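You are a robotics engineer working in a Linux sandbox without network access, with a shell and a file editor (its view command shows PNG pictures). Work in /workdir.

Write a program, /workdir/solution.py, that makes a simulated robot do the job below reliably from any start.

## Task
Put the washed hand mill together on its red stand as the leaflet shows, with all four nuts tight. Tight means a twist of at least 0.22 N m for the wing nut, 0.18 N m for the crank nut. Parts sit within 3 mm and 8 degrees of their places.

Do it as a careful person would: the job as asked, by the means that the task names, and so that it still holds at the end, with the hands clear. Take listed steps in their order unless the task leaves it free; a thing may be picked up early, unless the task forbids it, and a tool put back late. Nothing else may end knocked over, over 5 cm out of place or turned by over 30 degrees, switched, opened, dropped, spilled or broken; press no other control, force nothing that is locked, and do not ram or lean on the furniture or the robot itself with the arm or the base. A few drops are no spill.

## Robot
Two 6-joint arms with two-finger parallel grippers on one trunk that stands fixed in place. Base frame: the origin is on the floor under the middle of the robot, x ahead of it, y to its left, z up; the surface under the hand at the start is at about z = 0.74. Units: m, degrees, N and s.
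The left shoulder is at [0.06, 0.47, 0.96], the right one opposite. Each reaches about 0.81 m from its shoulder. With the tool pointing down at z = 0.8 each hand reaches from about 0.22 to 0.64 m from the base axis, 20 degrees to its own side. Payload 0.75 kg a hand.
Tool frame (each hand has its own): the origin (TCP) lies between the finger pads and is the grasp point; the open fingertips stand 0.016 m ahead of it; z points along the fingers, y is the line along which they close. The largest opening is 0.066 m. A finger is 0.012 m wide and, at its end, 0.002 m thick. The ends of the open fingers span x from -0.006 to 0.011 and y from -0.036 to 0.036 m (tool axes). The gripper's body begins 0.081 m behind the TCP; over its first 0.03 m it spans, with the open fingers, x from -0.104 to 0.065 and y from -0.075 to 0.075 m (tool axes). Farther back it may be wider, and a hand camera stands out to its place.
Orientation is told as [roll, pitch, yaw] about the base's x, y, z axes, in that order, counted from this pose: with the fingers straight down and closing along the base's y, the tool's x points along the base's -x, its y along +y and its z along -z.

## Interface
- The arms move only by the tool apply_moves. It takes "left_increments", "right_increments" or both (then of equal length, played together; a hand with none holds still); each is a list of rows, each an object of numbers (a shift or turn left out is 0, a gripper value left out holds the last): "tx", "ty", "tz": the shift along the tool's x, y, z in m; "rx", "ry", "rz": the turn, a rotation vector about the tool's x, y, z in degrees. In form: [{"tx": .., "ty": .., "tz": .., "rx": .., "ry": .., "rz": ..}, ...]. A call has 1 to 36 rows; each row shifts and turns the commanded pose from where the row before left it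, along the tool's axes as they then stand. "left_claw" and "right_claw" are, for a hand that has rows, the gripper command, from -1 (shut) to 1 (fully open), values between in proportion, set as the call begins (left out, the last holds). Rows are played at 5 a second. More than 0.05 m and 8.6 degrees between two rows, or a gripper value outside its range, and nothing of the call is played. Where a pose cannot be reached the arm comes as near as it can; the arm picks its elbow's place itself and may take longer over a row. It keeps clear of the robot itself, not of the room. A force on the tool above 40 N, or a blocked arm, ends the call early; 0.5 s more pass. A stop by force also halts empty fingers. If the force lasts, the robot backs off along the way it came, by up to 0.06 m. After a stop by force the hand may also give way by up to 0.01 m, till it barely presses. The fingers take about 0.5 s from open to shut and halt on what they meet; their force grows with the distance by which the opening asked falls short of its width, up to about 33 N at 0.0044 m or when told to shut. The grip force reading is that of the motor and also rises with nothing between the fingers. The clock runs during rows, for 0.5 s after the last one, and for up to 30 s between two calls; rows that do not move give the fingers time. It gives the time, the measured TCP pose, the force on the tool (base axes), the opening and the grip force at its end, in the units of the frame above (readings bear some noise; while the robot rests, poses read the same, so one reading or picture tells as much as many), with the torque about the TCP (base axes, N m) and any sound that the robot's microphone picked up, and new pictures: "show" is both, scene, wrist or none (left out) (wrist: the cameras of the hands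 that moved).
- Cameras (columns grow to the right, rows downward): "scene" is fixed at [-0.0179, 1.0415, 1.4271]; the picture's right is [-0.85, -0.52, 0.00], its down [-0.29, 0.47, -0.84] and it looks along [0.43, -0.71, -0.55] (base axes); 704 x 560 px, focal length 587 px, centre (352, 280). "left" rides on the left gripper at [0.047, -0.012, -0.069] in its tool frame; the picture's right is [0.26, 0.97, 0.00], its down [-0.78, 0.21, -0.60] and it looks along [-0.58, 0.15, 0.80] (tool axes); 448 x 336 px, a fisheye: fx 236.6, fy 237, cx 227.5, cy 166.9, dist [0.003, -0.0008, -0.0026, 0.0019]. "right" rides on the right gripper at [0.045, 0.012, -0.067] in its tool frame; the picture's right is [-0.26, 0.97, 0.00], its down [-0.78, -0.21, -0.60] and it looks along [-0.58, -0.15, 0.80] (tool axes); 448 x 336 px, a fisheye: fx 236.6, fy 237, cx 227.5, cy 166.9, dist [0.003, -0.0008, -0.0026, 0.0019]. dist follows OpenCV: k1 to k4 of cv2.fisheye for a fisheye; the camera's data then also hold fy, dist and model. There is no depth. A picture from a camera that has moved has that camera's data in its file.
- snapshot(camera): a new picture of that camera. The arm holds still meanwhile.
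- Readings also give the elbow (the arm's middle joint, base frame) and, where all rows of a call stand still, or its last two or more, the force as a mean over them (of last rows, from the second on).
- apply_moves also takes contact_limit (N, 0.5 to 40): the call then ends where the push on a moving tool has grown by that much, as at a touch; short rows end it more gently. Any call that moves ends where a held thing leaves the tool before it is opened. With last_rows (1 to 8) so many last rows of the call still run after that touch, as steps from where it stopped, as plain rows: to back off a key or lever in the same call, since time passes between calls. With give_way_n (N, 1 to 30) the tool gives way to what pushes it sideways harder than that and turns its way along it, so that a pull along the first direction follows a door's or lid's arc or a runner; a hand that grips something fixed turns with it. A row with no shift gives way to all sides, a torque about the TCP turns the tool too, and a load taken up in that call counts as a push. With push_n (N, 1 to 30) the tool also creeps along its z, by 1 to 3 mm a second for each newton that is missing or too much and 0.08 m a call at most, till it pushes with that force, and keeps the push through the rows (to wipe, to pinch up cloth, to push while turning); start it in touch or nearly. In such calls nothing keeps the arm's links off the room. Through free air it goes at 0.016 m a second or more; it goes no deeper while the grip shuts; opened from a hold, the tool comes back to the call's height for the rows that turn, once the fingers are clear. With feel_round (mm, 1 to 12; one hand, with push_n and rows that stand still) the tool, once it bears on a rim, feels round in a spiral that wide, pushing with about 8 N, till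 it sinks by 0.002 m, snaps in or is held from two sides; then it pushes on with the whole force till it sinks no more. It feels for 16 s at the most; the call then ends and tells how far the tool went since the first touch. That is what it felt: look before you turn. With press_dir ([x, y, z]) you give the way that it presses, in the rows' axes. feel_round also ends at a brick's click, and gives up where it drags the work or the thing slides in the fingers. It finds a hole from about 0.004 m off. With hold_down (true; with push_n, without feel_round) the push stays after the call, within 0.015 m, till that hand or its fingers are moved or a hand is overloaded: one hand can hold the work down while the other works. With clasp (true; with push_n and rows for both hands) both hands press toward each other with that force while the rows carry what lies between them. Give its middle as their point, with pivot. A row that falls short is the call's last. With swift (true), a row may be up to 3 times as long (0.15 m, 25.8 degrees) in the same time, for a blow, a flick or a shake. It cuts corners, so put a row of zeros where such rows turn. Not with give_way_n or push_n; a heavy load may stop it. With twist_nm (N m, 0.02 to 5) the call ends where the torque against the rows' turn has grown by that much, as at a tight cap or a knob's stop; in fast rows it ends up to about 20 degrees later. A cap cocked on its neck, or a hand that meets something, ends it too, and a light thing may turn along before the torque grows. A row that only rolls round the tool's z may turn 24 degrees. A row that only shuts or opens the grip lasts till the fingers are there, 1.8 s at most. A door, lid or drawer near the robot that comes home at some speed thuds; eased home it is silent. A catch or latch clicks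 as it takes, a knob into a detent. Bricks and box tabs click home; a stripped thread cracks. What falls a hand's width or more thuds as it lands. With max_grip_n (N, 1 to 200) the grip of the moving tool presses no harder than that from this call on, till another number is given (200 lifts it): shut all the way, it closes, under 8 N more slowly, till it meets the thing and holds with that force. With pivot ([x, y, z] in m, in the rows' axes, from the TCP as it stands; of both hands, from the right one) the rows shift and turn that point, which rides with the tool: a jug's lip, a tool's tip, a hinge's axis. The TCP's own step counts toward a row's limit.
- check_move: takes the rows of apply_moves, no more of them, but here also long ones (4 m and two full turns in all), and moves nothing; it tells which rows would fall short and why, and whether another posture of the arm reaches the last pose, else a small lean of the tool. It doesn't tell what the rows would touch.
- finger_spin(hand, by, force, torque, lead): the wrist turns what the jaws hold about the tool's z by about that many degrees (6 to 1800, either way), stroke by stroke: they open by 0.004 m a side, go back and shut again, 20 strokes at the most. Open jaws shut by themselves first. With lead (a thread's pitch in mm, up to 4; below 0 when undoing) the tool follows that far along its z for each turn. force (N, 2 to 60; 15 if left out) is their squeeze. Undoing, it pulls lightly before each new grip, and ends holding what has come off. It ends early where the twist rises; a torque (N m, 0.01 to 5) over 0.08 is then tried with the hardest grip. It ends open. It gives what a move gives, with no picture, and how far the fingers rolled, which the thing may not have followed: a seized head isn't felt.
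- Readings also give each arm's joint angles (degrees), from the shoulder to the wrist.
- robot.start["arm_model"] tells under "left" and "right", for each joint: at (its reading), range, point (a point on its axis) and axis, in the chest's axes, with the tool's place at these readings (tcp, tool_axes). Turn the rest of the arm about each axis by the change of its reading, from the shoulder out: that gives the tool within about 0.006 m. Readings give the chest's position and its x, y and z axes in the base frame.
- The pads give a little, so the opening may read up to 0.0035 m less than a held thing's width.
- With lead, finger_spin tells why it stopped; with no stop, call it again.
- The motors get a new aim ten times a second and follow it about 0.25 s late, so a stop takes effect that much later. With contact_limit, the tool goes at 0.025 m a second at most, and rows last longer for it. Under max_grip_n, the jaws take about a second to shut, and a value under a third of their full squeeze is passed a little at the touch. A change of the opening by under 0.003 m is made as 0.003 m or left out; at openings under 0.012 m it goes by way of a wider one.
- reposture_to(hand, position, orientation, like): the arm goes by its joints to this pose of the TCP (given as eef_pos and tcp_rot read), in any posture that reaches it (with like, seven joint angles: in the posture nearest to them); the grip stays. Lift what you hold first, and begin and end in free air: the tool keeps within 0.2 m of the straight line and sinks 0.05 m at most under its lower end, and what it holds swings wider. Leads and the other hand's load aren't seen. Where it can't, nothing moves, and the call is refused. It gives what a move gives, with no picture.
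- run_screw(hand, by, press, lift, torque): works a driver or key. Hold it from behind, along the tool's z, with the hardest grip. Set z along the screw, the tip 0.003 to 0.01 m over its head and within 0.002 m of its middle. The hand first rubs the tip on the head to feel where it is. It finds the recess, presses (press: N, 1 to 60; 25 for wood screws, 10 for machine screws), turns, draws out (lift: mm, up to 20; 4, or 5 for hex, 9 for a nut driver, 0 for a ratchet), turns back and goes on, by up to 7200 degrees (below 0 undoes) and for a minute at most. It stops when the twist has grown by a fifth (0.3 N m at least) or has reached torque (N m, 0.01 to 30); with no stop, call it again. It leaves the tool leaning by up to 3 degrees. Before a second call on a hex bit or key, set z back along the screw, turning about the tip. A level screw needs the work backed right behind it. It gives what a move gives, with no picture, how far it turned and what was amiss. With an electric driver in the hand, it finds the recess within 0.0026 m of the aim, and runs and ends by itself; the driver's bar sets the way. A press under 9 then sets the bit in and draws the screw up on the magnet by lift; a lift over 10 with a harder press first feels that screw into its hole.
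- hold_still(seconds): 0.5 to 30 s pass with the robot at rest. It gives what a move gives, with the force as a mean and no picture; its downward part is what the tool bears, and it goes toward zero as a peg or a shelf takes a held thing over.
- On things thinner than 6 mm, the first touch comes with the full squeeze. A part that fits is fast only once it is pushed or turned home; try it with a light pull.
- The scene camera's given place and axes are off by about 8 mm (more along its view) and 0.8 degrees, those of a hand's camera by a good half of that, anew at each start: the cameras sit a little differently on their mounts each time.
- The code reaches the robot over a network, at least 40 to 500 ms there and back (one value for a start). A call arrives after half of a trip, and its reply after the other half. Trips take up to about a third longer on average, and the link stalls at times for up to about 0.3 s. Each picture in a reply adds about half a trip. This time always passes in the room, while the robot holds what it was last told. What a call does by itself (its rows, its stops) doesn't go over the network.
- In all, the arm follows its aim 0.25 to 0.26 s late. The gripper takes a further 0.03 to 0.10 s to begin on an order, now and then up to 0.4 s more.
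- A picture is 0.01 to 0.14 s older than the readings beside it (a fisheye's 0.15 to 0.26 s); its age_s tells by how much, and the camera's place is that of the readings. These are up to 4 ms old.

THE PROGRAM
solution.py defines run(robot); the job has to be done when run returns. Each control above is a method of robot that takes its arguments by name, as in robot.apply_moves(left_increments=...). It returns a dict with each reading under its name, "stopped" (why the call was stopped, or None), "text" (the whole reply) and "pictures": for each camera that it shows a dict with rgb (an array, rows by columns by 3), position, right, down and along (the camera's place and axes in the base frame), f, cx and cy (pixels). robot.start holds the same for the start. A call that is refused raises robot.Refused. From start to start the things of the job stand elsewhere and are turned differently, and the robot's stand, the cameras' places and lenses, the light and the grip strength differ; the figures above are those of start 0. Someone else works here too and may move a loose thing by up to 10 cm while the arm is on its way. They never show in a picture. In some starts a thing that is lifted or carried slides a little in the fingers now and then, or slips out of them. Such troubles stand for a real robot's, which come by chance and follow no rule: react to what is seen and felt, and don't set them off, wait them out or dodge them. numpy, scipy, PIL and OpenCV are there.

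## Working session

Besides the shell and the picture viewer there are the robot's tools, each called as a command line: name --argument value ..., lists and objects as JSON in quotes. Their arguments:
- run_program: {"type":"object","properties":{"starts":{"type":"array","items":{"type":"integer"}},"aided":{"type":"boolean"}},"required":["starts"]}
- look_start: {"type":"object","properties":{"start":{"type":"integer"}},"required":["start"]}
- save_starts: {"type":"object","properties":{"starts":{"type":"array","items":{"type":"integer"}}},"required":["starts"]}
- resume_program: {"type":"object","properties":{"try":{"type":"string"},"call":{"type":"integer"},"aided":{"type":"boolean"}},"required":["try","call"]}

Start 0 reads:
time: 0.0
left_eef_pos: [0.3261, 0.261, 1.0944]
left_tcp_rot: [0.4, 0.7, -0.1]
left_force: [1.9, -0.3, 0.4]
left_moment: [0.02, 0.02, 0.03]
left_finger_gap: 0.066
left_grip_force: 0.0
left_joint angles: [38.1, -3.2, 0.0, 87.2, 0.2, 96.8, 37.9]
left_elbow: [0.094, 0.4441, 1.263]
right_eef_pos: [0.3377, -0.101, 1.0344]
right_tcp_rot: [-0.8, 0.6, 0.3]
right_force: [0.9, -0.5, 0.1]
right_moment: [0.01, 0.01, 0.01]
right_finger_gap: 0.066
right_grip_force: 0.1
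right_joint angles: [53.1, 21.6, 0.0, 65.1, 0.0, 94.3, 52.7]
right_elbow: [0.1599, -0.3369, 1.217]
chest position: [0.0002, 0.0001, 0.96]
chest axes: [[1.0, 0.0, 0.0], [0.0, 1.0, 0.0], [0.0, 0.0, 1.0]]
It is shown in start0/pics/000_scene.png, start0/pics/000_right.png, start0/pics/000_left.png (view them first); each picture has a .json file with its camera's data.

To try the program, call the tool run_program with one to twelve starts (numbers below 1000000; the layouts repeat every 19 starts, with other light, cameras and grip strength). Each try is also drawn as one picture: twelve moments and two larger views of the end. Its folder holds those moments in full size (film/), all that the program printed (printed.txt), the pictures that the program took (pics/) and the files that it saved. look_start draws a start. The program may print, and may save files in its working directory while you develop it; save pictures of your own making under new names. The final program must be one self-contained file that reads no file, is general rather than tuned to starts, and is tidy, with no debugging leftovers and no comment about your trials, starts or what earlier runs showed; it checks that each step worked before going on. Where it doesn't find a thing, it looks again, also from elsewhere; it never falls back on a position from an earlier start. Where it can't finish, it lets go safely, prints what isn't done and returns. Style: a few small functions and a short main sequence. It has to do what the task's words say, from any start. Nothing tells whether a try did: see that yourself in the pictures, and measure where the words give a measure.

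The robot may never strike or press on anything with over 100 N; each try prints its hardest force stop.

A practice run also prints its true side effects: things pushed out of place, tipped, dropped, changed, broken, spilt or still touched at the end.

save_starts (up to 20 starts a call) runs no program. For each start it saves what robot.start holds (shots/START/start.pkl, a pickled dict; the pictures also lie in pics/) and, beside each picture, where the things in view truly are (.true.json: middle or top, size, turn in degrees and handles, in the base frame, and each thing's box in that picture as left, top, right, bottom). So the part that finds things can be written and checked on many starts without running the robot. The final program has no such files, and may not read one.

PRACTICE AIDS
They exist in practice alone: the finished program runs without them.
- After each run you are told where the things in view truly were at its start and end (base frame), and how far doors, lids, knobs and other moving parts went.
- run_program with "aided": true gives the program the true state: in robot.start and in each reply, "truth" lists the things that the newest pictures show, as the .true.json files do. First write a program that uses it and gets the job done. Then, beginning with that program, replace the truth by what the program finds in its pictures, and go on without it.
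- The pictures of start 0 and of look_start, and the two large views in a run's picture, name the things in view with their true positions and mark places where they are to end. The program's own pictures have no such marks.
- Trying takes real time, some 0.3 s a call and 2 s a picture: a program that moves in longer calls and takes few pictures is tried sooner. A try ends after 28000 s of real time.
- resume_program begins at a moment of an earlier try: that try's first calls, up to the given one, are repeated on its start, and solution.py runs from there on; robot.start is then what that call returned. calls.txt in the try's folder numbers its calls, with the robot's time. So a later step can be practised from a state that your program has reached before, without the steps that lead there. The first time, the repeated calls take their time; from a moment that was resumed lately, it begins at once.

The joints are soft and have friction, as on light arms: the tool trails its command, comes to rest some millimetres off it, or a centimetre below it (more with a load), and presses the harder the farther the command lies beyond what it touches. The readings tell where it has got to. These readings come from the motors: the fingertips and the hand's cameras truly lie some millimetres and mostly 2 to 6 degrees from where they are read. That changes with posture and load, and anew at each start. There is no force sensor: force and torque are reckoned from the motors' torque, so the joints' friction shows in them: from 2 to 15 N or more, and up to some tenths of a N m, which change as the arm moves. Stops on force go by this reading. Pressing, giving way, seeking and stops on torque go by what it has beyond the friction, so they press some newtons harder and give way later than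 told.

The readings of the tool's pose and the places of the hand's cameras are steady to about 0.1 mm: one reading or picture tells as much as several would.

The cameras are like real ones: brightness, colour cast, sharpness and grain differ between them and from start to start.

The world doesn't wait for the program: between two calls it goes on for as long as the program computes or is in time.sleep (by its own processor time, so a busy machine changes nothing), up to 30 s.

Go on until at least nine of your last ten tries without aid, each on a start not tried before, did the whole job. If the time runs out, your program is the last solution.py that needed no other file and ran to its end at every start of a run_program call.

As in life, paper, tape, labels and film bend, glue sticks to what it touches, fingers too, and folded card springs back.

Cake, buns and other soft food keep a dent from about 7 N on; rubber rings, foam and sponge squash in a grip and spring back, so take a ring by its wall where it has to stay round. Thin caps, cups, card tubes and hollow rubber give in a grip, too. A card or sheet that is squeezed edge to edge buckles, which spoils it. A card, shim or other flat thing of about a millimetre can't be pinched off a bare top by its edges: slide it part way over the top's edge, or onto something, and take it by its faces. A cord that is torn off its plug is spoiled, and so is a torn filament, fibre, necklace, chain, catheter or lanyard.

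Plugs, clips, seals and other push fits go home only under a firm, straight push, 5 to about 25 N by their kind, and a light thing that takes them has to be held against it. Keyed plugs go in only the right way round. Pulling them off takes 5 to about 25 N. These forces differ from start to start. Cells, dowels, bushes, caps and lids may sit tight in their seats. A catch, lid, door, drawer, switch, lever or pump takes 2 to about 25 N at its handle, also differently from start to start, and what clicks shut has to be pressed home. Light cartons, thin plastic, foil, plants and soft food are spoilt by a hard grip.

```bash
cd /workdir; ls -laR . | head -50; for f in start0/pics/*.json; do echo $f; cat $f; echo; done; nproc; free -g; python3 -V; pip list 2>/dev/null
```

```text
.:
total 16
drwxr-xr-x  4 agent agent 4096 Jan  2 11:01 .
drwxr-xr-x 22 root  root  4096 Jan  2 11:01 ..
drwxr-xr-x  2 agent agent 4096 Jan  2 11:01 pics
drwxr-xr-x  3 agent agent 4096 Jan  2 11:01 start0

./pics:
total 8
drwxr-xr-x 2 agent agent 4096 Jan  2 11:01 .
drwxr-xr-x 4 agent agent 4096 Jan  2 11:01 ..

./start0:
total 12
drwxr-xr-x 3 agent agent 4096 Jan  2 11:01 .
drwxr-xr-x 4 agent agent 4096 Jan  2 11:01 ..
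drwxr-xr-x 2 agent agent 4096 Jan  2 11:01 pics

./start0/pics:
total 1132
drwxr-xr-x 2 agent agent   4096 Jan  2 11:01 .
drwxr-xr-x 3 agent agent   4096 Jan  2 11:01 ..
-rw-r--r-- 1 agent agent    274 Jan  1  1970 000_left.json
-rw-r--r-- 1 agent agent 265695 Jan  1  1970 000_left.png
-rw-r--r-- 1 agent agent    272 Jan  1  1970 000_right.json
-rw-r--r-- 1 agent agent 248653 Jan  1  1970 000_right.png
-rw-r--r-- 1 agent agent    199 Jan  1  1970 000_scene.json
-rw-r--r-- 1 agent agent 620571 Jan  1  1970 000_scene.png
start0/pics/000_left.json
{"position": [0.2798, 0.2477, 1.1642], "right": [-0.2541, 0.9671, 0.0096], "down": [0.7832, 0.1999, 0.5888], "along": [0.5676, 0.1571, -0.8082], "f": 236.6, "cx": 227.5, "cy": 166.9, "fy": 237.0, "dist": [0.003, -0.0008, -0.0026, 0.0019], "model": "fisheye", "age_s": 0.199}
start0/pics/000_right.json
{"position": [0.2938, -0.089, 1.1], "right": [0.2515, 0.9678, -0.0161], "down": [0.7831, -0.1937, 0.591], "along": [0.5688, -0.1612, -0.8065], "f": 236.6, "cx": 227.5, "cy": 166.9, "fy": 237.0, "dist": [0.003, -0.0008, -0.0026, 0.0019], "model": "fisheye", "age_s": 0.192}
start0/pics/000_scene.json
{"position": [-0.0179, 1.0415, 1.4271], "right": [-0.8537, -0.5207, 0.0], "down": [-0.2864, 0.4695, -0.8352], "along": [0.4349, -0.713, -0.5499], "f": 587.4, "cx": 352.0, "cy": 280.0, "age_s": 0.023}
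2
               total        used        free      shared  buff/cache   available
Mem:               3           0           3           0           0           3
Swap:              0           0           0
Python 3.13.15
```

View /workdir/start0/pics/000_scene.png

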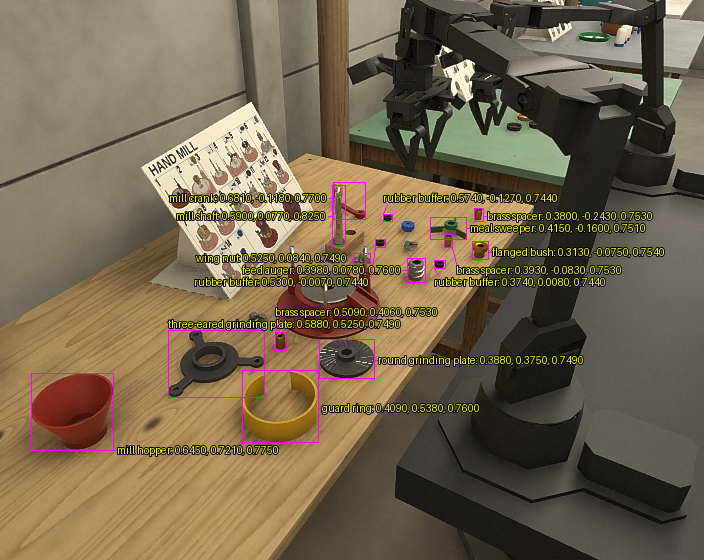

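View /workdir/start0/pics/000_right.png

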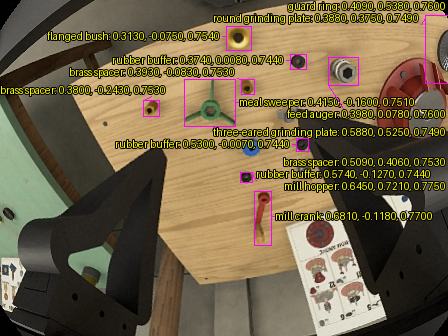

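View /workdir/start0/pics/000_left.png

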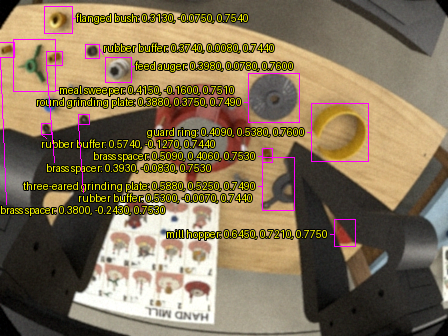

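save_starts --starts '[0,1,2,3,4,5,6,7,8,9,10,11,12,13,14,15,16,17,18]'

```text
shots/0: start.pkl, pics/000_scene.true.json, pics/000_right.true.json, pics/000_left.true.json
shots/1: start.pkl, pics/000_scene.true.json, pics/000_right.true.json, pics/000_left.true.json
shots/2: start.pkl, pics/000_scene.true.json, pics/000_right.true.json, pics/000_left.true.json
shots/3: start.pkl, pics/000_scene.true.json, pics/000_right.true.json, pics/000_left.true.json
shots/4: start.pkl, pics/000_scene.true.json, pics/000_right.true.json, pics/000_left.true.json
shots/5: start.pkl, pics/000_scene.true.json, pics/000_right.true.json, pics/000_left.true.json
shots/6: start.pkl, pics/000_scene.true.json, pics/000_right.true.json, pics/000_left.true.json
shots/7: start.pkl, pics/000_scene.true.json, pics/000_right.true.json, pics/000_left.true.json
shots/8: start.pkl, pics/000_scene.true.json, pics/000_right.true.json, pics/000_left.true.json
shots/9: start.pkl, pics/000_scene.true.json, pics/000_right.true.json, pics/000_left.true.json
shots/10: start.pkl, pics/000_scene.true.json, pics/000_right.true.json, pics/000_left.true.json
shots/11: start.pkl, pics/000_scene.true.json, pics/000_right.true.json, pics/000_left.true.json
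shots/12: start.pkl, pics/000_scene.true.json, pics/000_right.true.json, pics/000_left.true.json
shots/13: start.pkl, pics/000_scene.true.json, pics/000_right.true.json, pics/000_left.true.json
shots/14: start.pkl, pics/000_scene.true.json, pics/000_right.true.json, pics/000_left.true.json
shots/15: start.pkl, pics/000_scene.true.json, pics/000_right.true.json, pics/000_left.true.json
shots/16: start.pkl, pics/000_scene.true.json, pics/000_right.true.json, pics/000_left.true.json
shots/17: start.pkl, pics/000_scene.true.json, pics/000_right.true.json, pics/000_left.true.json
shots/18: start.pkl, pics/000_scene.true.json, pics/000_right.true.json, pics/000_left.true.json
```

```bash
cd /workdir; python3 -c "
import numpy, scipy, cv2, PIL
print(numpy.__version__, scipy.__version__, cv2.__version__, PIL.__version__)
"; python3 -c "import matplotlib; print(matplotlib.__version__)"; python3 -c "import mujoco"; python3 -c "import torch"; python3 -c "import sklearn";  python3 -c "import numba"; which gcc g++ cc clang; lscpu | head -30
```

```text
2.3.5 1.16.1 4.12.0 12.3.0Traceback (most recent call last):
  File "<string>", line 1, in <module>
    import matplotlib; print(matplotlib.__version__)
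    ^^^^^^^^^^^^^^^^^
ModuleNotFoundError: No module named 'matplotlib'
Traceback (most recent call last):
  File "<string>", line 1, in <module>
    import torch
ModuleNotFoundError: No module named 'torch'
Traceback (most recent call last):
  File "<string>", line 1, in <module>
    import sklearn
ModuleNotFoundError: No module named 'sklearn'
Traceback (most recent call last):
  File "<string>", line 1, in <module>
    import numba
ModuleNotFoundError: No module named 'numba'
which: no gcc in (/usr/local/sbin:/usr/local/bin:/usr/sbin:/usr/bin:/sbin:/bin)
which: no g++ in (/usr/local/sbin:/usr/local/bin:/usr/sbin:/usr/bin:/sbin:/bin)
which: no cc in (/usr/local/sbin:/usr/local/bin:/usr/sbin:/usr/bin:/sbin:/bin)
which: no clang in (/usr/local/sbin:/usr/local/bin:/usr/sbin:/usr/bin:/sbin:/bin)
bash: lscpu: command not found
```

```bash
cd /workdir; ls -R shots/0; for c in scene right left; do echo == $c; cat shots/0/pics/000_$c.true.json; echo; done; python3 -c "
import pickle
s=pickle.load(open('shots/0/start.pkl','rb'))
for k,v in s.items():
    if k=='pictures':
        for c,p in v.items(): print(c,{a:(b.shape if hasattr(b,'shape') and a=='rgb' else b) for a,b in p.items()})
    else: print(k,repr(v))
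"
```

```text
shots/0:
pics
start.pkl

shots/0/pics:
000_left.json
000_left.png
000_left.true.json
000_right.json
000_right.png
000_right.true.json
000_scene.json
000_scene.png
000_scene.true.json
== scene
{"time_s": 0.0, "things": [{"name": "flanged bush", "centre": [0.313, -0.075, 0.754], "size": [0.034, 0.032, 0.028], "yaw": -81.0, "tilt": 0, "foot_top_z": [0.74, 0.768], "box": [472, 241, 488, 259]}, {"name": "mill shaft", "centre": [0.59, 0.077, 0.825], "size": [0.028, 0.028, 0.163], "yaw": -90.0, "tilt": 0, "foot_top_z": [0.744, 0.907], "box": [332, 185, 345, 245]}, {"name": "meal sweeper", "centre": [0.415, -0.16, 0.751], "size": [0.087, 0.075, 0.023], "yaw": 9.0, "tilt": 0, "foot_top_z": [0.74, 0.763], "box": [430, 217, 466, 239]}, {"name": "round grinding plate", "centre": [0.388, 0.375, 0.749], "size": [0.096, 0.096, 0.018], "yaw": 65.0, "tilt": 0, "foot_top_z": [0.74, 0.758], "box": [319, 339, 374, 378]}, {"name": "feed auger", "centre": [0.398, 0.078, 0.76], "size": [0.036, 0.036, 0.04], "yaw": -66.0, "tilt": 0, "foot_top_z": [0.74, 0.78], "box": [407, 258, 425, 282]}, {"name": "guard ring", "centre": [0.409, 0.538, 0.76], "size": [0.115, 0.111, 0.04], "yaw": 42.0, "tilt": 0, "foot_top_z": [0.74, 0.78], "box": [242, 370, 318, 442]}, {"name": "three-eared grinding plate", "centre": [0.588, 0.525, 0.749], "size": [0.166, 0.147, 0.019], "yaw": 0.0, "tilt": 0, "foot_top_z": [0.74, 0.759], "box": [168, 330, 264, 397]}, {"name": "brass spacer", "centre": [0.509, 0.406, 0.753], "size": [0.018, 0.018, 0.026], "yaw": -47.0, "tilt": 0, "foot_top_z": [0.74, 0.766], "box": [275, 332, 286, 350]}, {"name": "rubber buffer", "centre": [0.574, -0.127, 0.744], "size": [0.022, 0.022, 0.009], "yaw": -158.0, "tilt": 0, "foot_top_z": [0.74, 0.749], "box": [383, 214, 392, 221]}, {"name":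 "brass spacer", "centre": [0.393, -0.083, 0.753], "size": [0.018, 0.018, 0.026], "yaw": -90.0, "tilt": 0, "foot_top_z": [0.74, 0.766], "box": [444, 234, 452, 247]}, {"name": "rubber buffer", "centre": [0.53, -0.007, 0.744], "size": [0.022, 0.022, 0.009], "yaw": -175.0, "tilt": 0, "foot_top_z": [0.74, 0.749], "box": [375, 239, 385, 247]}, {"name": "brass spacer", "centre": [0.38, -0.243, 0.753], "size": [0.018, 0.018, 0.026], "yaw": -43.0, "tilt": 0, "foot_top_z": [0.74, 0.766], "box": [474, 208, 483, 221]}, {"name": "rubber buffer", "centre": [0.374, 0.008, 0.744], "size": [0.022, 0.022, 0.009], "yaw": 26.0, "tilt": 0, "foot_top_z": [0.74, 0.749], "box": [434, 260, 445, 268]}, {"name": "mill hopper", "centre": [0.645, 0.721, 0.775], "size": [0.112, 0.112, 0.07], "yaw": -168.0, "tilt": 0, "foot_top_z": [0.74, 0.81], "box": [31, 373, 113, 450]}, {"name": "mill crank", "centre": [0.681, -0.118, 0.77], "size": [0.115, 0.026, 0.06], "yaw": -20.0, "tilt": 0, "foot_top_z": [0.74, 0.8], "box": [333, 182, 365, 219]}, {"name": "wing nut", "centre": [0.525, 0.084, 0.749], "size": [0.039, 0.018, 0.023], "yaw": -155.0, "tilt": 90, "foot_top_z": [0.74, 0.758], "box": [353, 253, 370, 263]}]}
== right
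{"time_s": 0.0, "things": [{"name": "flanged bush", "centre": [0.313, -0.075, 0.754], "size": [0.034, 0.032, 0.028], "yaw": -81.0, "tilt": 0, "foot_top_z": [0.74, 0.768], "box": [226, 26, 251, 50]}, {"name": "mill shaft", "centre": [0.59, 0.077, 0.825], "size": [0.028, 0.028, 0.163], "yaw": -90.0, "tilt": 0, "foot_top_z": [0.744, 0.907]}, {"name": "meal sweeper", "centre": [0.415, -0.16, 0.751], "size": [0.087, 0.075, 0.023], "yaw": 9.0, "tilt": 0, "foot_top_z": [0.74, 0.763], "box": [184, 79, 235, 126]}, {"name": "round grinding plate", "centre": [0.388, 0.375, 0.749], "size": [0.096, 0.096, 0.018], "yaw": 65.0, "tilt": 0, "foot_top_z": [0.74, 0.758], "box": [425, 15, 474, 83]}, {"name": "feed auger", "centre": [0.398, 0.078, 0.76], "size": [0.036, 0.036, 0.04], "yaw": -66.0, "tilt": 0, "foot_top_z": [0.74, 0.78], "box": [328, 57, 358, 85]}, {"name": "guard ring", "centre": [0.409, 0.538, 0.76], "size": [0.115, 0.111, 0.04], "yaw": 42.0, "tilt": 0, "foot_top_z": [0.74, 0.78], "box": [465, 37, 488, 84]}, {"name": "three-eared grinding plate", "centre": [0.588, 0.525, 0.749], "size": [0.166, 0.147, 0.019], "yaw": 0.0, "tilt": 0, "foot_top_z": [0.74, 0.759], "box": [454, 92, 490, 143]}, {"name": "brass spacer", "centre": [0.509, 0.406, 0.753], "size": [0.018, 0.018, 0.026], "yaw": -47.0, "tilt": 0, "foot_top_z": [0.74, 0.766], "box": [451, 96, 464, 109]}, {"name": "rubber buffer", "centre": [0.574, -0.127, 0.744], "size": [0.022, 0.022, 0.009], "yaw": -158.0, "tilt": 0, "foot_top_z": [0.74, 0.749], "box": [240, 172, 252, 182]}, {"name": "brass spacer", "centre": [0.393, -0.083, 0.753], "size": [0.018, 0.018, 0.026], "yaw": -90.0, "tilt": 0, "foot_top_z": [0.74, 0.766], "box": [241, 79, 254, 94]}, {"name": "rubber buffer", "centre": [0.53, -0.007, 0.744], "size": [0.022, 0.022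, 0.009], "yaw": -175.0, "tilt": 0, "foot_top_z": [0.74, 0.749], "box": [296, 138, 308, 151]}, {"name": "brass spacer", "centre": [0.38, -0.243, 0.753], "size": [0.018, 0.018, 0.026], "yaw": -43.0, "tilt": 0, "foot_top_z": [0.74, 0.766], "box": [143, 100, 159, 116]}, {"name": "rubber buffer", "centre": [0.374, 0.008, 0.744], "size": [0.022, 0.022, 0.009], "yaw": 26.0, "tilt": 0, "foot_top_z": [0.74, 0.749], "box": [290, 54, 306, 69]}, {"name": "mill hopper", "centre": [0.645, 0.721, 0.775], "size": [0.112, 0.112, 0.07], "yaw": -168.0, "tilt": 0, "foot_top_z": [0.74, 0.81], "box": [493, 129, 495, 137]}, {"name": "mill crank", "centre": [0.681, -0.118, 0.77], "size": [0.115, 0.026, 0.06], "yaw": -20.0, "tilt": 0, "foot_top_z": [0.74, 0.8], "box": [254, 191, 271, 245]}, {"name": "wing nut", "centre": [0.525, 0.084, 0.749], "size": [0.039, 0.018, 0.023], "yaw": -155.0, "tilt": 90, "foot_top_z": [0.74, 0.758]}]}
== left
{"time_s": 0.0, "things": [{"name": "flanged bush", "centre": [0.313, -0.075, 0.754], "size": [0.034, 0.032, 0.028], "yaw": -81.0, "tilt": 0, "foot_top_z": [0.74, 0.768], "box": [44, 6, 72, 33]}, {"name": "mill shaft", "centre": [0.59, 0.077, 0.825], "size": [0.028, 0.028, 0.163], "yaw": -90.0, "tilt": 0, "foot_top_z": [0.744, 0.907]}, {"name": "meal sweeper", "centre": [0.415, -0.16, 0.751], "size": [0.087, 0.075, 0.023], "yaw": 9.0, "tilt": 0, "foot_top_z": [0.74, 0.763], "box": [13, 39, 55, 91]}, {"name": "round grinding plate", "centre": [0.388, 0.375, 0.749], "size": [0.096, 0.096, 0.018], "yaw": 65.0, "tilt": 0, "foot_top_z": [0.74, 0.758], "box": [248, 73, 299, 122]}, {"name": "feed auger", "centre": [0.398, 0.078, 0.76], "size": [0.036, 0.036, 0.04], "yaw": -66.0, "tilt": 0, "foot_top_z": [0.74, 0.78], "box": [105, 57, 131, 82]}, {"name": "guard ring",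 "centre": [0.409, 0.538, 0.76], "size": [0.115, 0.111, 0.04], "yaw": 42.0, "tilt": 0, "foot_top_z": [0.74, 0.78], "box": [311, 103, 368, 161]}, {"name": "three-eared grinding plate", "centre": [0.588, 0.525, 0.749], "size": [0.166, 0.147, 0.019], "yaw": 0.0, "tilt": 0, "foot_top_z": [0.74, 0.759], "box": [262, 157, 294, 210]}, {"name": "brass spacer", "centre": [0.509, 0.406, 0.753], "size": [0.018, 0.018, 0.026], "yaw": -47.0, "tilt": 0, "foot_top_z": [0.74, 0.766], "box": [262, 148, 272, 162]}, {"name": "rubber buffer", "centre": [0.574, -0.127, 0.744], "size": [0.022, 0.022, 0.009], "yaw": -158.0, "tilt": 0, "foot_top_z": [0.74, 0.749], "box": [41, 123, 51, 134]}, {"name": "brass spacer", "centre": [0.393, -0.083, 0.753], "size": [0.018, 0.018, 0.026], "yaw": -90.0, "tilt": 0, "foot_top_z": [0.74, 0.766], "box": [46, 51, 62, 65]}, {"name": "rubber buffer", "centre": [0.53, -0.007, 0.744], "size": [0.022, 0.022, 0.009], "yaw": -175.0, "tilt": 0, "foot_top_z": [0.74, 0.749], "box": [78, 114, 89, 124]}, {"name": "brass spacer", "centre": [0.38, -0.243, 0.753], "size": [0.018, 0.018, 0.026], "yaw": -43.0, "tilt": 0, "foot_top_z": [0.74, 0.766], "box": [-2, 42, 14, 57]}, {"name": "rubber buffer", "centre": [0.374, 0.008, 0.744], "size": [0.022, 0.022, 0.009], "yaw": 26.0, "tilt": 0, "foot_top_z": [0.74, 0.749], "box": [85, 44, 99, 58]}, {"name": "mill hopper", "centre": [0.645, 0.721, 0.775], "size": [0.112, 0.112, 0.07], "yaw": -168.0, "tilt": 0, "foot_top_z": [0.74, 0.81], "box": [334, 219, 355, 246]}, {"name": "mill crank", "centre": [0.681, -0.118, 0.77], "size": [0.115, 0.026, 0.06], "yaw": -20.0, "tilt": 0, "foot_top_z": [0.74, 0.8]}, {"name": "wing nut", "centre": [0.525, 0.084, 0.749], "size": [0.039, 0.018, 0.023], "yaw": -155.0, "tilt": 90, "foot_top_z": [0.74,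 0.758]}]}
stopped None
text 'time: 0.0\nleft_eef_pos: [0.3261, 0.261, 1.0944]\nleft_tcp_rot: [0.4, 0.7, -0.1]\nleft_force: [1.9, -0.3, 0.4]\nleft_moment: [0.02, 0.02, 0.03]\nleft_finger_gap: 0.066\nleft_grip_force: 0.0\nleft_joint angles: [38.1, -3.2, 0.0, 87.2, 0.2, 96.8, 37.9]\nleft_elbow: [0.094, 0.4441, 1.263]\nright_eef_pos: [0.3377, -0.101, 1.0344]\nright_tcp_rot: [-0.8, 0.6, 0.3]\nright_force: [0.9, -0.5, 0.1]\nright_moment: [0.01, 0.01, 0.01]\nright_finger_gap: 0.066\nright_grip_force: 0.1\nright_joint angles: [53.1, 21.6, 0.0, 65.1, 0.0, 94.3, 52.7]\nright_elbow: [0.1599, -0.3369, 1.217]\nchest position: [0.0002, 0.0001, 0.96]\nchest axes: [[1.0, 0.0, 0.0], [0.0, 1.0, 0.0], [0.0, 0.0, 1.0]]'
time 0.0
left_eef_pos [0.3261, 0.261, 1.0944]
left_tcp_rot [0.4, 0.7, -0.1]
left_force [1.9, -0.3, 0.4]
left_moment [0.02, 0.02, 0.03]
left_finger_gap 0.066
left_grip_force 0.0
left_joint angles [38.1, -3.2, 0.0, 87.2, 0.2, 96.8, 37.9]
left_elbow [0.094, 0.4441, 1.263]
right_eef_pos [0.3377, -0.101, 1.0344]
right_tcp_rot [-0.8, 0.6, 0.3]
right_force [0.9, -0.5, 0.1]
right_moment [0.01, 0.01, 0.01]
right_finger_gap 0.066
right_grip_force 0.1
right_joint angles [53.1, 21.6, 0.0, 65.1, 0.0, 94.3, 52.7]
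right_elbow [0.1599, -0.3369, 1.217]
chest position [0.0002, 0.0001, 0.96]
chest axes [[1.0, 0.0, 0.0], [0.0, 1.0, 0.0], [0.0, 0.0, 1.0]]
scene {'position': array([-0.0179,  1.0415,  1.4271]), 'right': array([-0.8537, -0.5207,  0.    ]), 'down': array([-0.2864,  0.4695, -0.8352]), 'along': array([ 0.4349, -0.713 , -0.5499]), 'f': 587.4, 'cx': 352.0, 'cy': 280.0, 'age_s': 0.023, 'rgb': (560, 704, 3)}
right {'position': array([ 0.2938, -0.089 ,  1.1   ]), 'right': array([ 0.2515,  0.9678, -0.0161]), 'down': array([ 0.7831, -0.1937,  0.591 ]), 'along': array([ 0.5688, -0.1612, -0.8065]), 'f': 236.6, 'cx': 227.5, 'cy': 166.9, 'fy': 237.0, 'dist': array([ 0.003 , -0.0008, -0.0026,  0.0019]), 'model': 'fisheye', 'age_s': 0.192, 'rgb': (336, 448, 3)}
left {'position': array([0.2798, 0.2477, 1.1642]), 'right': array([-0.2541,  0.9671,  0.0096]), 'down': array([0.7832, 0.1999, 0.5888]), 'along': array([ 0.5676,  0.1571, -0.8082]), 'f': 236.6, 'cx': 227.5, 'cy': 166.9, 'fy': 237.0, 'dist': array([ 0.003 , -0.0008, -0.0026,  0.0019]), 'model': 'fisheye', 'age_s': 0.199, 'rgb': (336, 448, 3)}
arm_model {'left': {'at': [38.05, -3.18, 0.0, 87.2, 0.17, 96.76, 37.92], 'range': [[-175.0, 175.0], [-104.0, 70.0], [0.0, 0.0], [2.0, 178.0], [-175.0, 175.0], [-105.0, 126.0], [-175.0, 175.0]], 'point': [[0.06, 0.47, -0.048], [0.06, 0.47, 0.0], [0.06, 0.47, 0.0], [0.0937, 0.4436, 0.3028], [0.2503, 0.321, 0.3237], [0.3287, 0.2597, 0.3341], [0.3273, 0.2604, 0.2294]], 'axis': [[0.0, 0.0, -1.0], [0.6164, 0.7875, 0.0], [0.0, 0.0, 0.0], [0.6164, 0.7875, 0.0], [-0.7832, 0.613, -0.1042], [0.6166, 0.7873, -0.0029], [0.0125, -0.0061, 0.9999]], 'slides': [False, False, False, False, False, False, False], 'tcp': [0.3262, 0.2609, 0.1344], 'tool_axes': [[-0.9999, 0.0017, 0.0117], [0.0018, 1.0, 0.0061], [-0.0117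, 0.0061, -0.9999]]}, 'right': {'at': [53.05, 21.6, 0.0, 65.12, 0.02, 94.34, 52.74], 'range': [[-175.0, 175.0], [-104.0, 70.0], [0.0, 0.0], [2.0, 178.0], [-175.0, 175.0], [-105.0, 126.0], [-175.0, 175.0]], 'point': [[0.06, -0.47, -0.0481], [0.06, -0.47, 0.0], [0.06, -0.47, 0.0], [0.1597, -0.3375, 0.257], [0.2797, -0.1779, 0.2684], [0.3397, -0.0981, 0.2742], [0.3385, -0.0997, 0.1694]], 'axis': [[0.0, 0.0, 1.0], [-0.7992, 0.6011, 0.0], [0.0, 0.0, 0.0], [-0.7992, 0.6011, 0.0], [0.6001, 0.7979, 0.0572], [-0.7992, 0.6011, 0.0003], [-0.0114, -0.0145, -0.9998]], 'slides': [False, False, False, False, False, False, False], 'tcp': [0.3375, -0.101, 0.0745], 'tool_axes': [[-0.9999, -0.0047, 0.0106], [-0.0048, 0.9999, -0.0145], [-0.0106, -0.0145, -0.9998]]}}
```

View /workdir/shots/0/pics/000_scene.png

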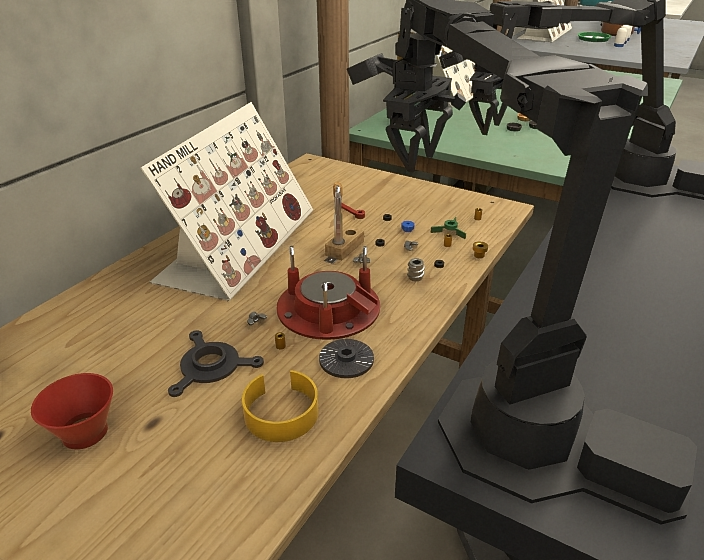

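```bash
cd /workdir; mkdir -p tmp; python3 -c "
from PIL import Image
for k,grp in enumerate([[1,2,3,4],[5,6,7,8],[9,10,11,12],[13,14,15,16],[17,18,0,0]]):
    W=Image.new('RGB',(1408,1120))
    for i,s in enumerate(grp):
        W.paste(Image.open(f'shots/{s}/pics/000_scene.png'),((i%2)*704,(i//2)*560))
    W.save(f'tmp/sc{k}.png')
im=Image.open('shots/0/pics/000_scene.png').crop((130,90,330,310)).resize((1000,1100),Image.LANCZOS); im.save('tmp/leaf.png')
"
python3 - <<'E'
import json,collections
for s in range(19):
    th={}
    for c in ['scene','left','right']:
        for t in json.load(open(f'/workdir/shots/{s}/pics/000_{c}.true.json'))['things']:
            th[(t['name'],tuple(t['centre']))]=t
    print(s,len(th),collections.Counter(k[0] for k in th).items() if s<2 else '')
E
```

```text
0 16 dict_items([('flanged bush', 1), ('mill shaft', 1), ('meal sweeper', 1), ('round grinding plate', 1), ('feed auger', 1), ('guard ring', 1), ('three-eared grinding plate', 1), ('brass spacer', 3), ('rubber buffer', 3), ('mill hopper', 1), ('mill crank', 1), ('wing nut', 1)])
1 16 dict_items([('flanged bush', 1), ('mill shaft', 1), ('meal sweeper', 1), ('round grinding plate', 1), ('feed auger', 1), ('guard ring', 1), ('three-eared grinding plate', 1), ('brass spacer', 3), ('rubber buffer', 3), ('mill hopper', 1), ('mill crank', 1), ('wing nut', 1)])
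2 16 
3 16 
4 16 
5 16 
6 16 
7 16 
8 16 
9 16 
10 16 
11 16 
12 16 
13 16 
14 16 
15 16 
16 16 
17 16 
18 16 
```

View /workdir/tmp/sc0.png

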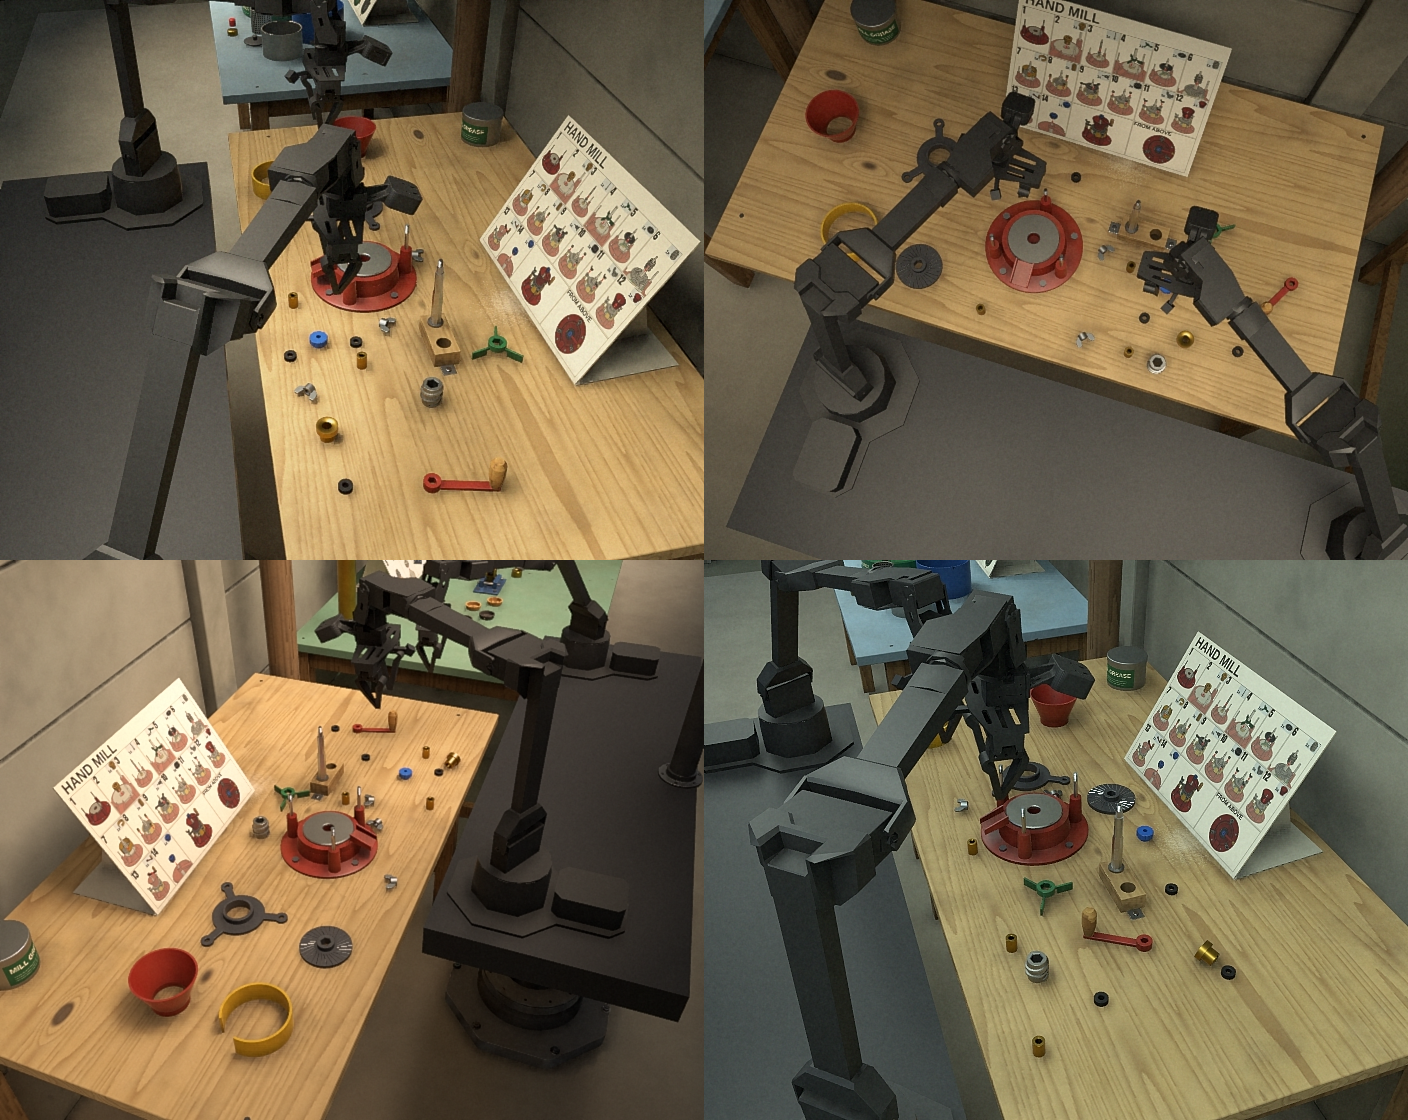

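View /workdir/tmp/leaf.png

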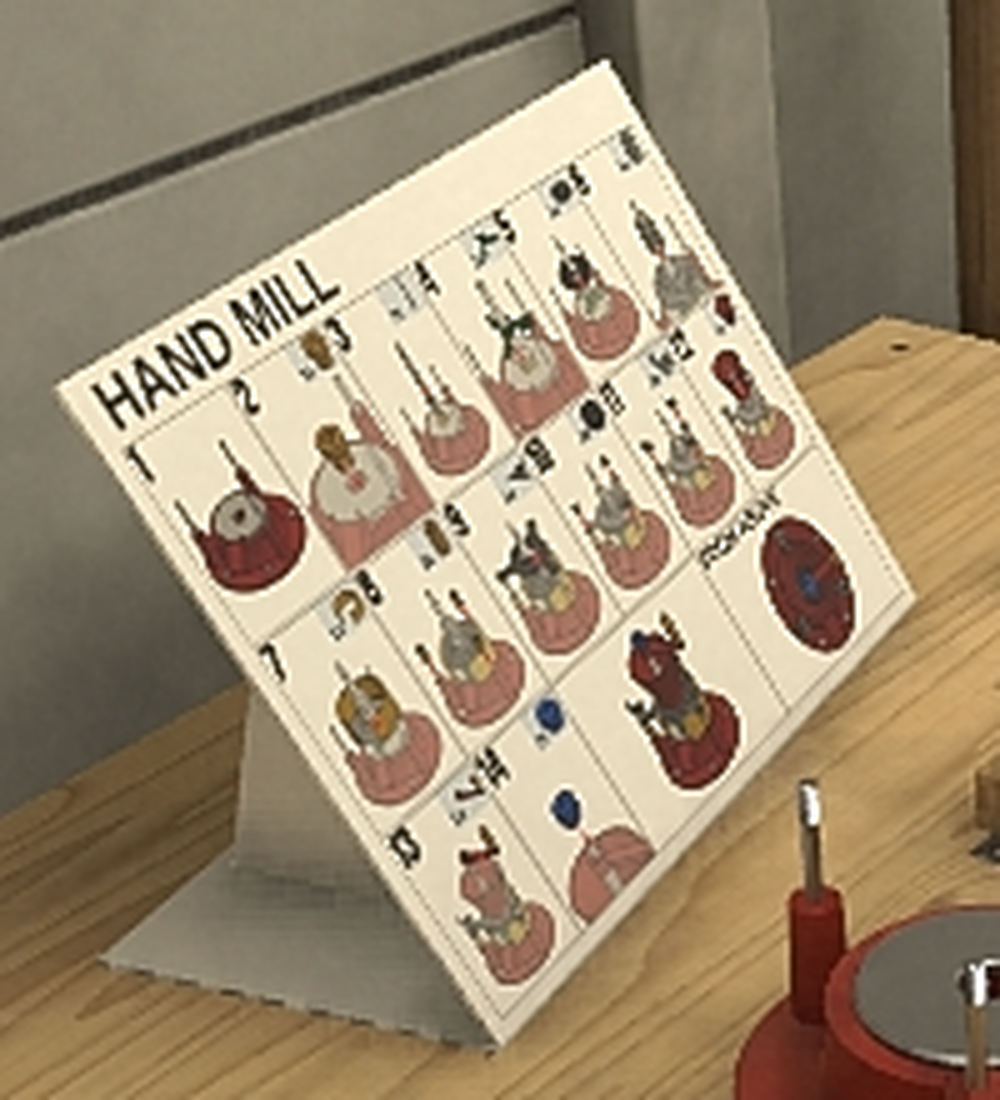

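look_start --start 1

```text
time: 0.0
left_eef_pos: [0.3853, 0.3103, 1.0582]
left_tcp_rot: [0.3, 0.8, -0.1]
left_force: [-0.3, -0.5, -0.4]
left_moment: [0.01, 0.03, -0.01]
left_finger_gap: 0.066
left_grip_force: 0.0
left_joint angles: [26.1, 1.2, 0.0, 88.9, 0.1, 90.8, 26.0]
left_elbow: [0.1188, 0.441, 1.2591]
right_eef_pos: [0.3499, -0.0349, 0.9991]
right_tcp_rot: [-0.8, 0.7, 0.3]
right_force: [0.2, -0.2, 0.3]
right_moment: [-0.01, -0.05, 0.05]
right_finger_gap: 0.066
right_grip_force: 0.0
right_joint angles: [56.3, 37.1, 0.0, 46.1, 0.1, 97.9, 56.0]
right_elbow: [0.1869, -0.2802, 1.1629]
chest position: [-0.0001, 0.0, 0.96]
chest axes: [[1.0, 0.0, 0.0], [0.0, 1.0, 0.0], [0.0, 0.0, 1.0]]
pictures: runs/002_start1/pics/000_scene.png, runs/002_start1/pics/000_right.png, runs/002_start1/pics/000_left.png
```

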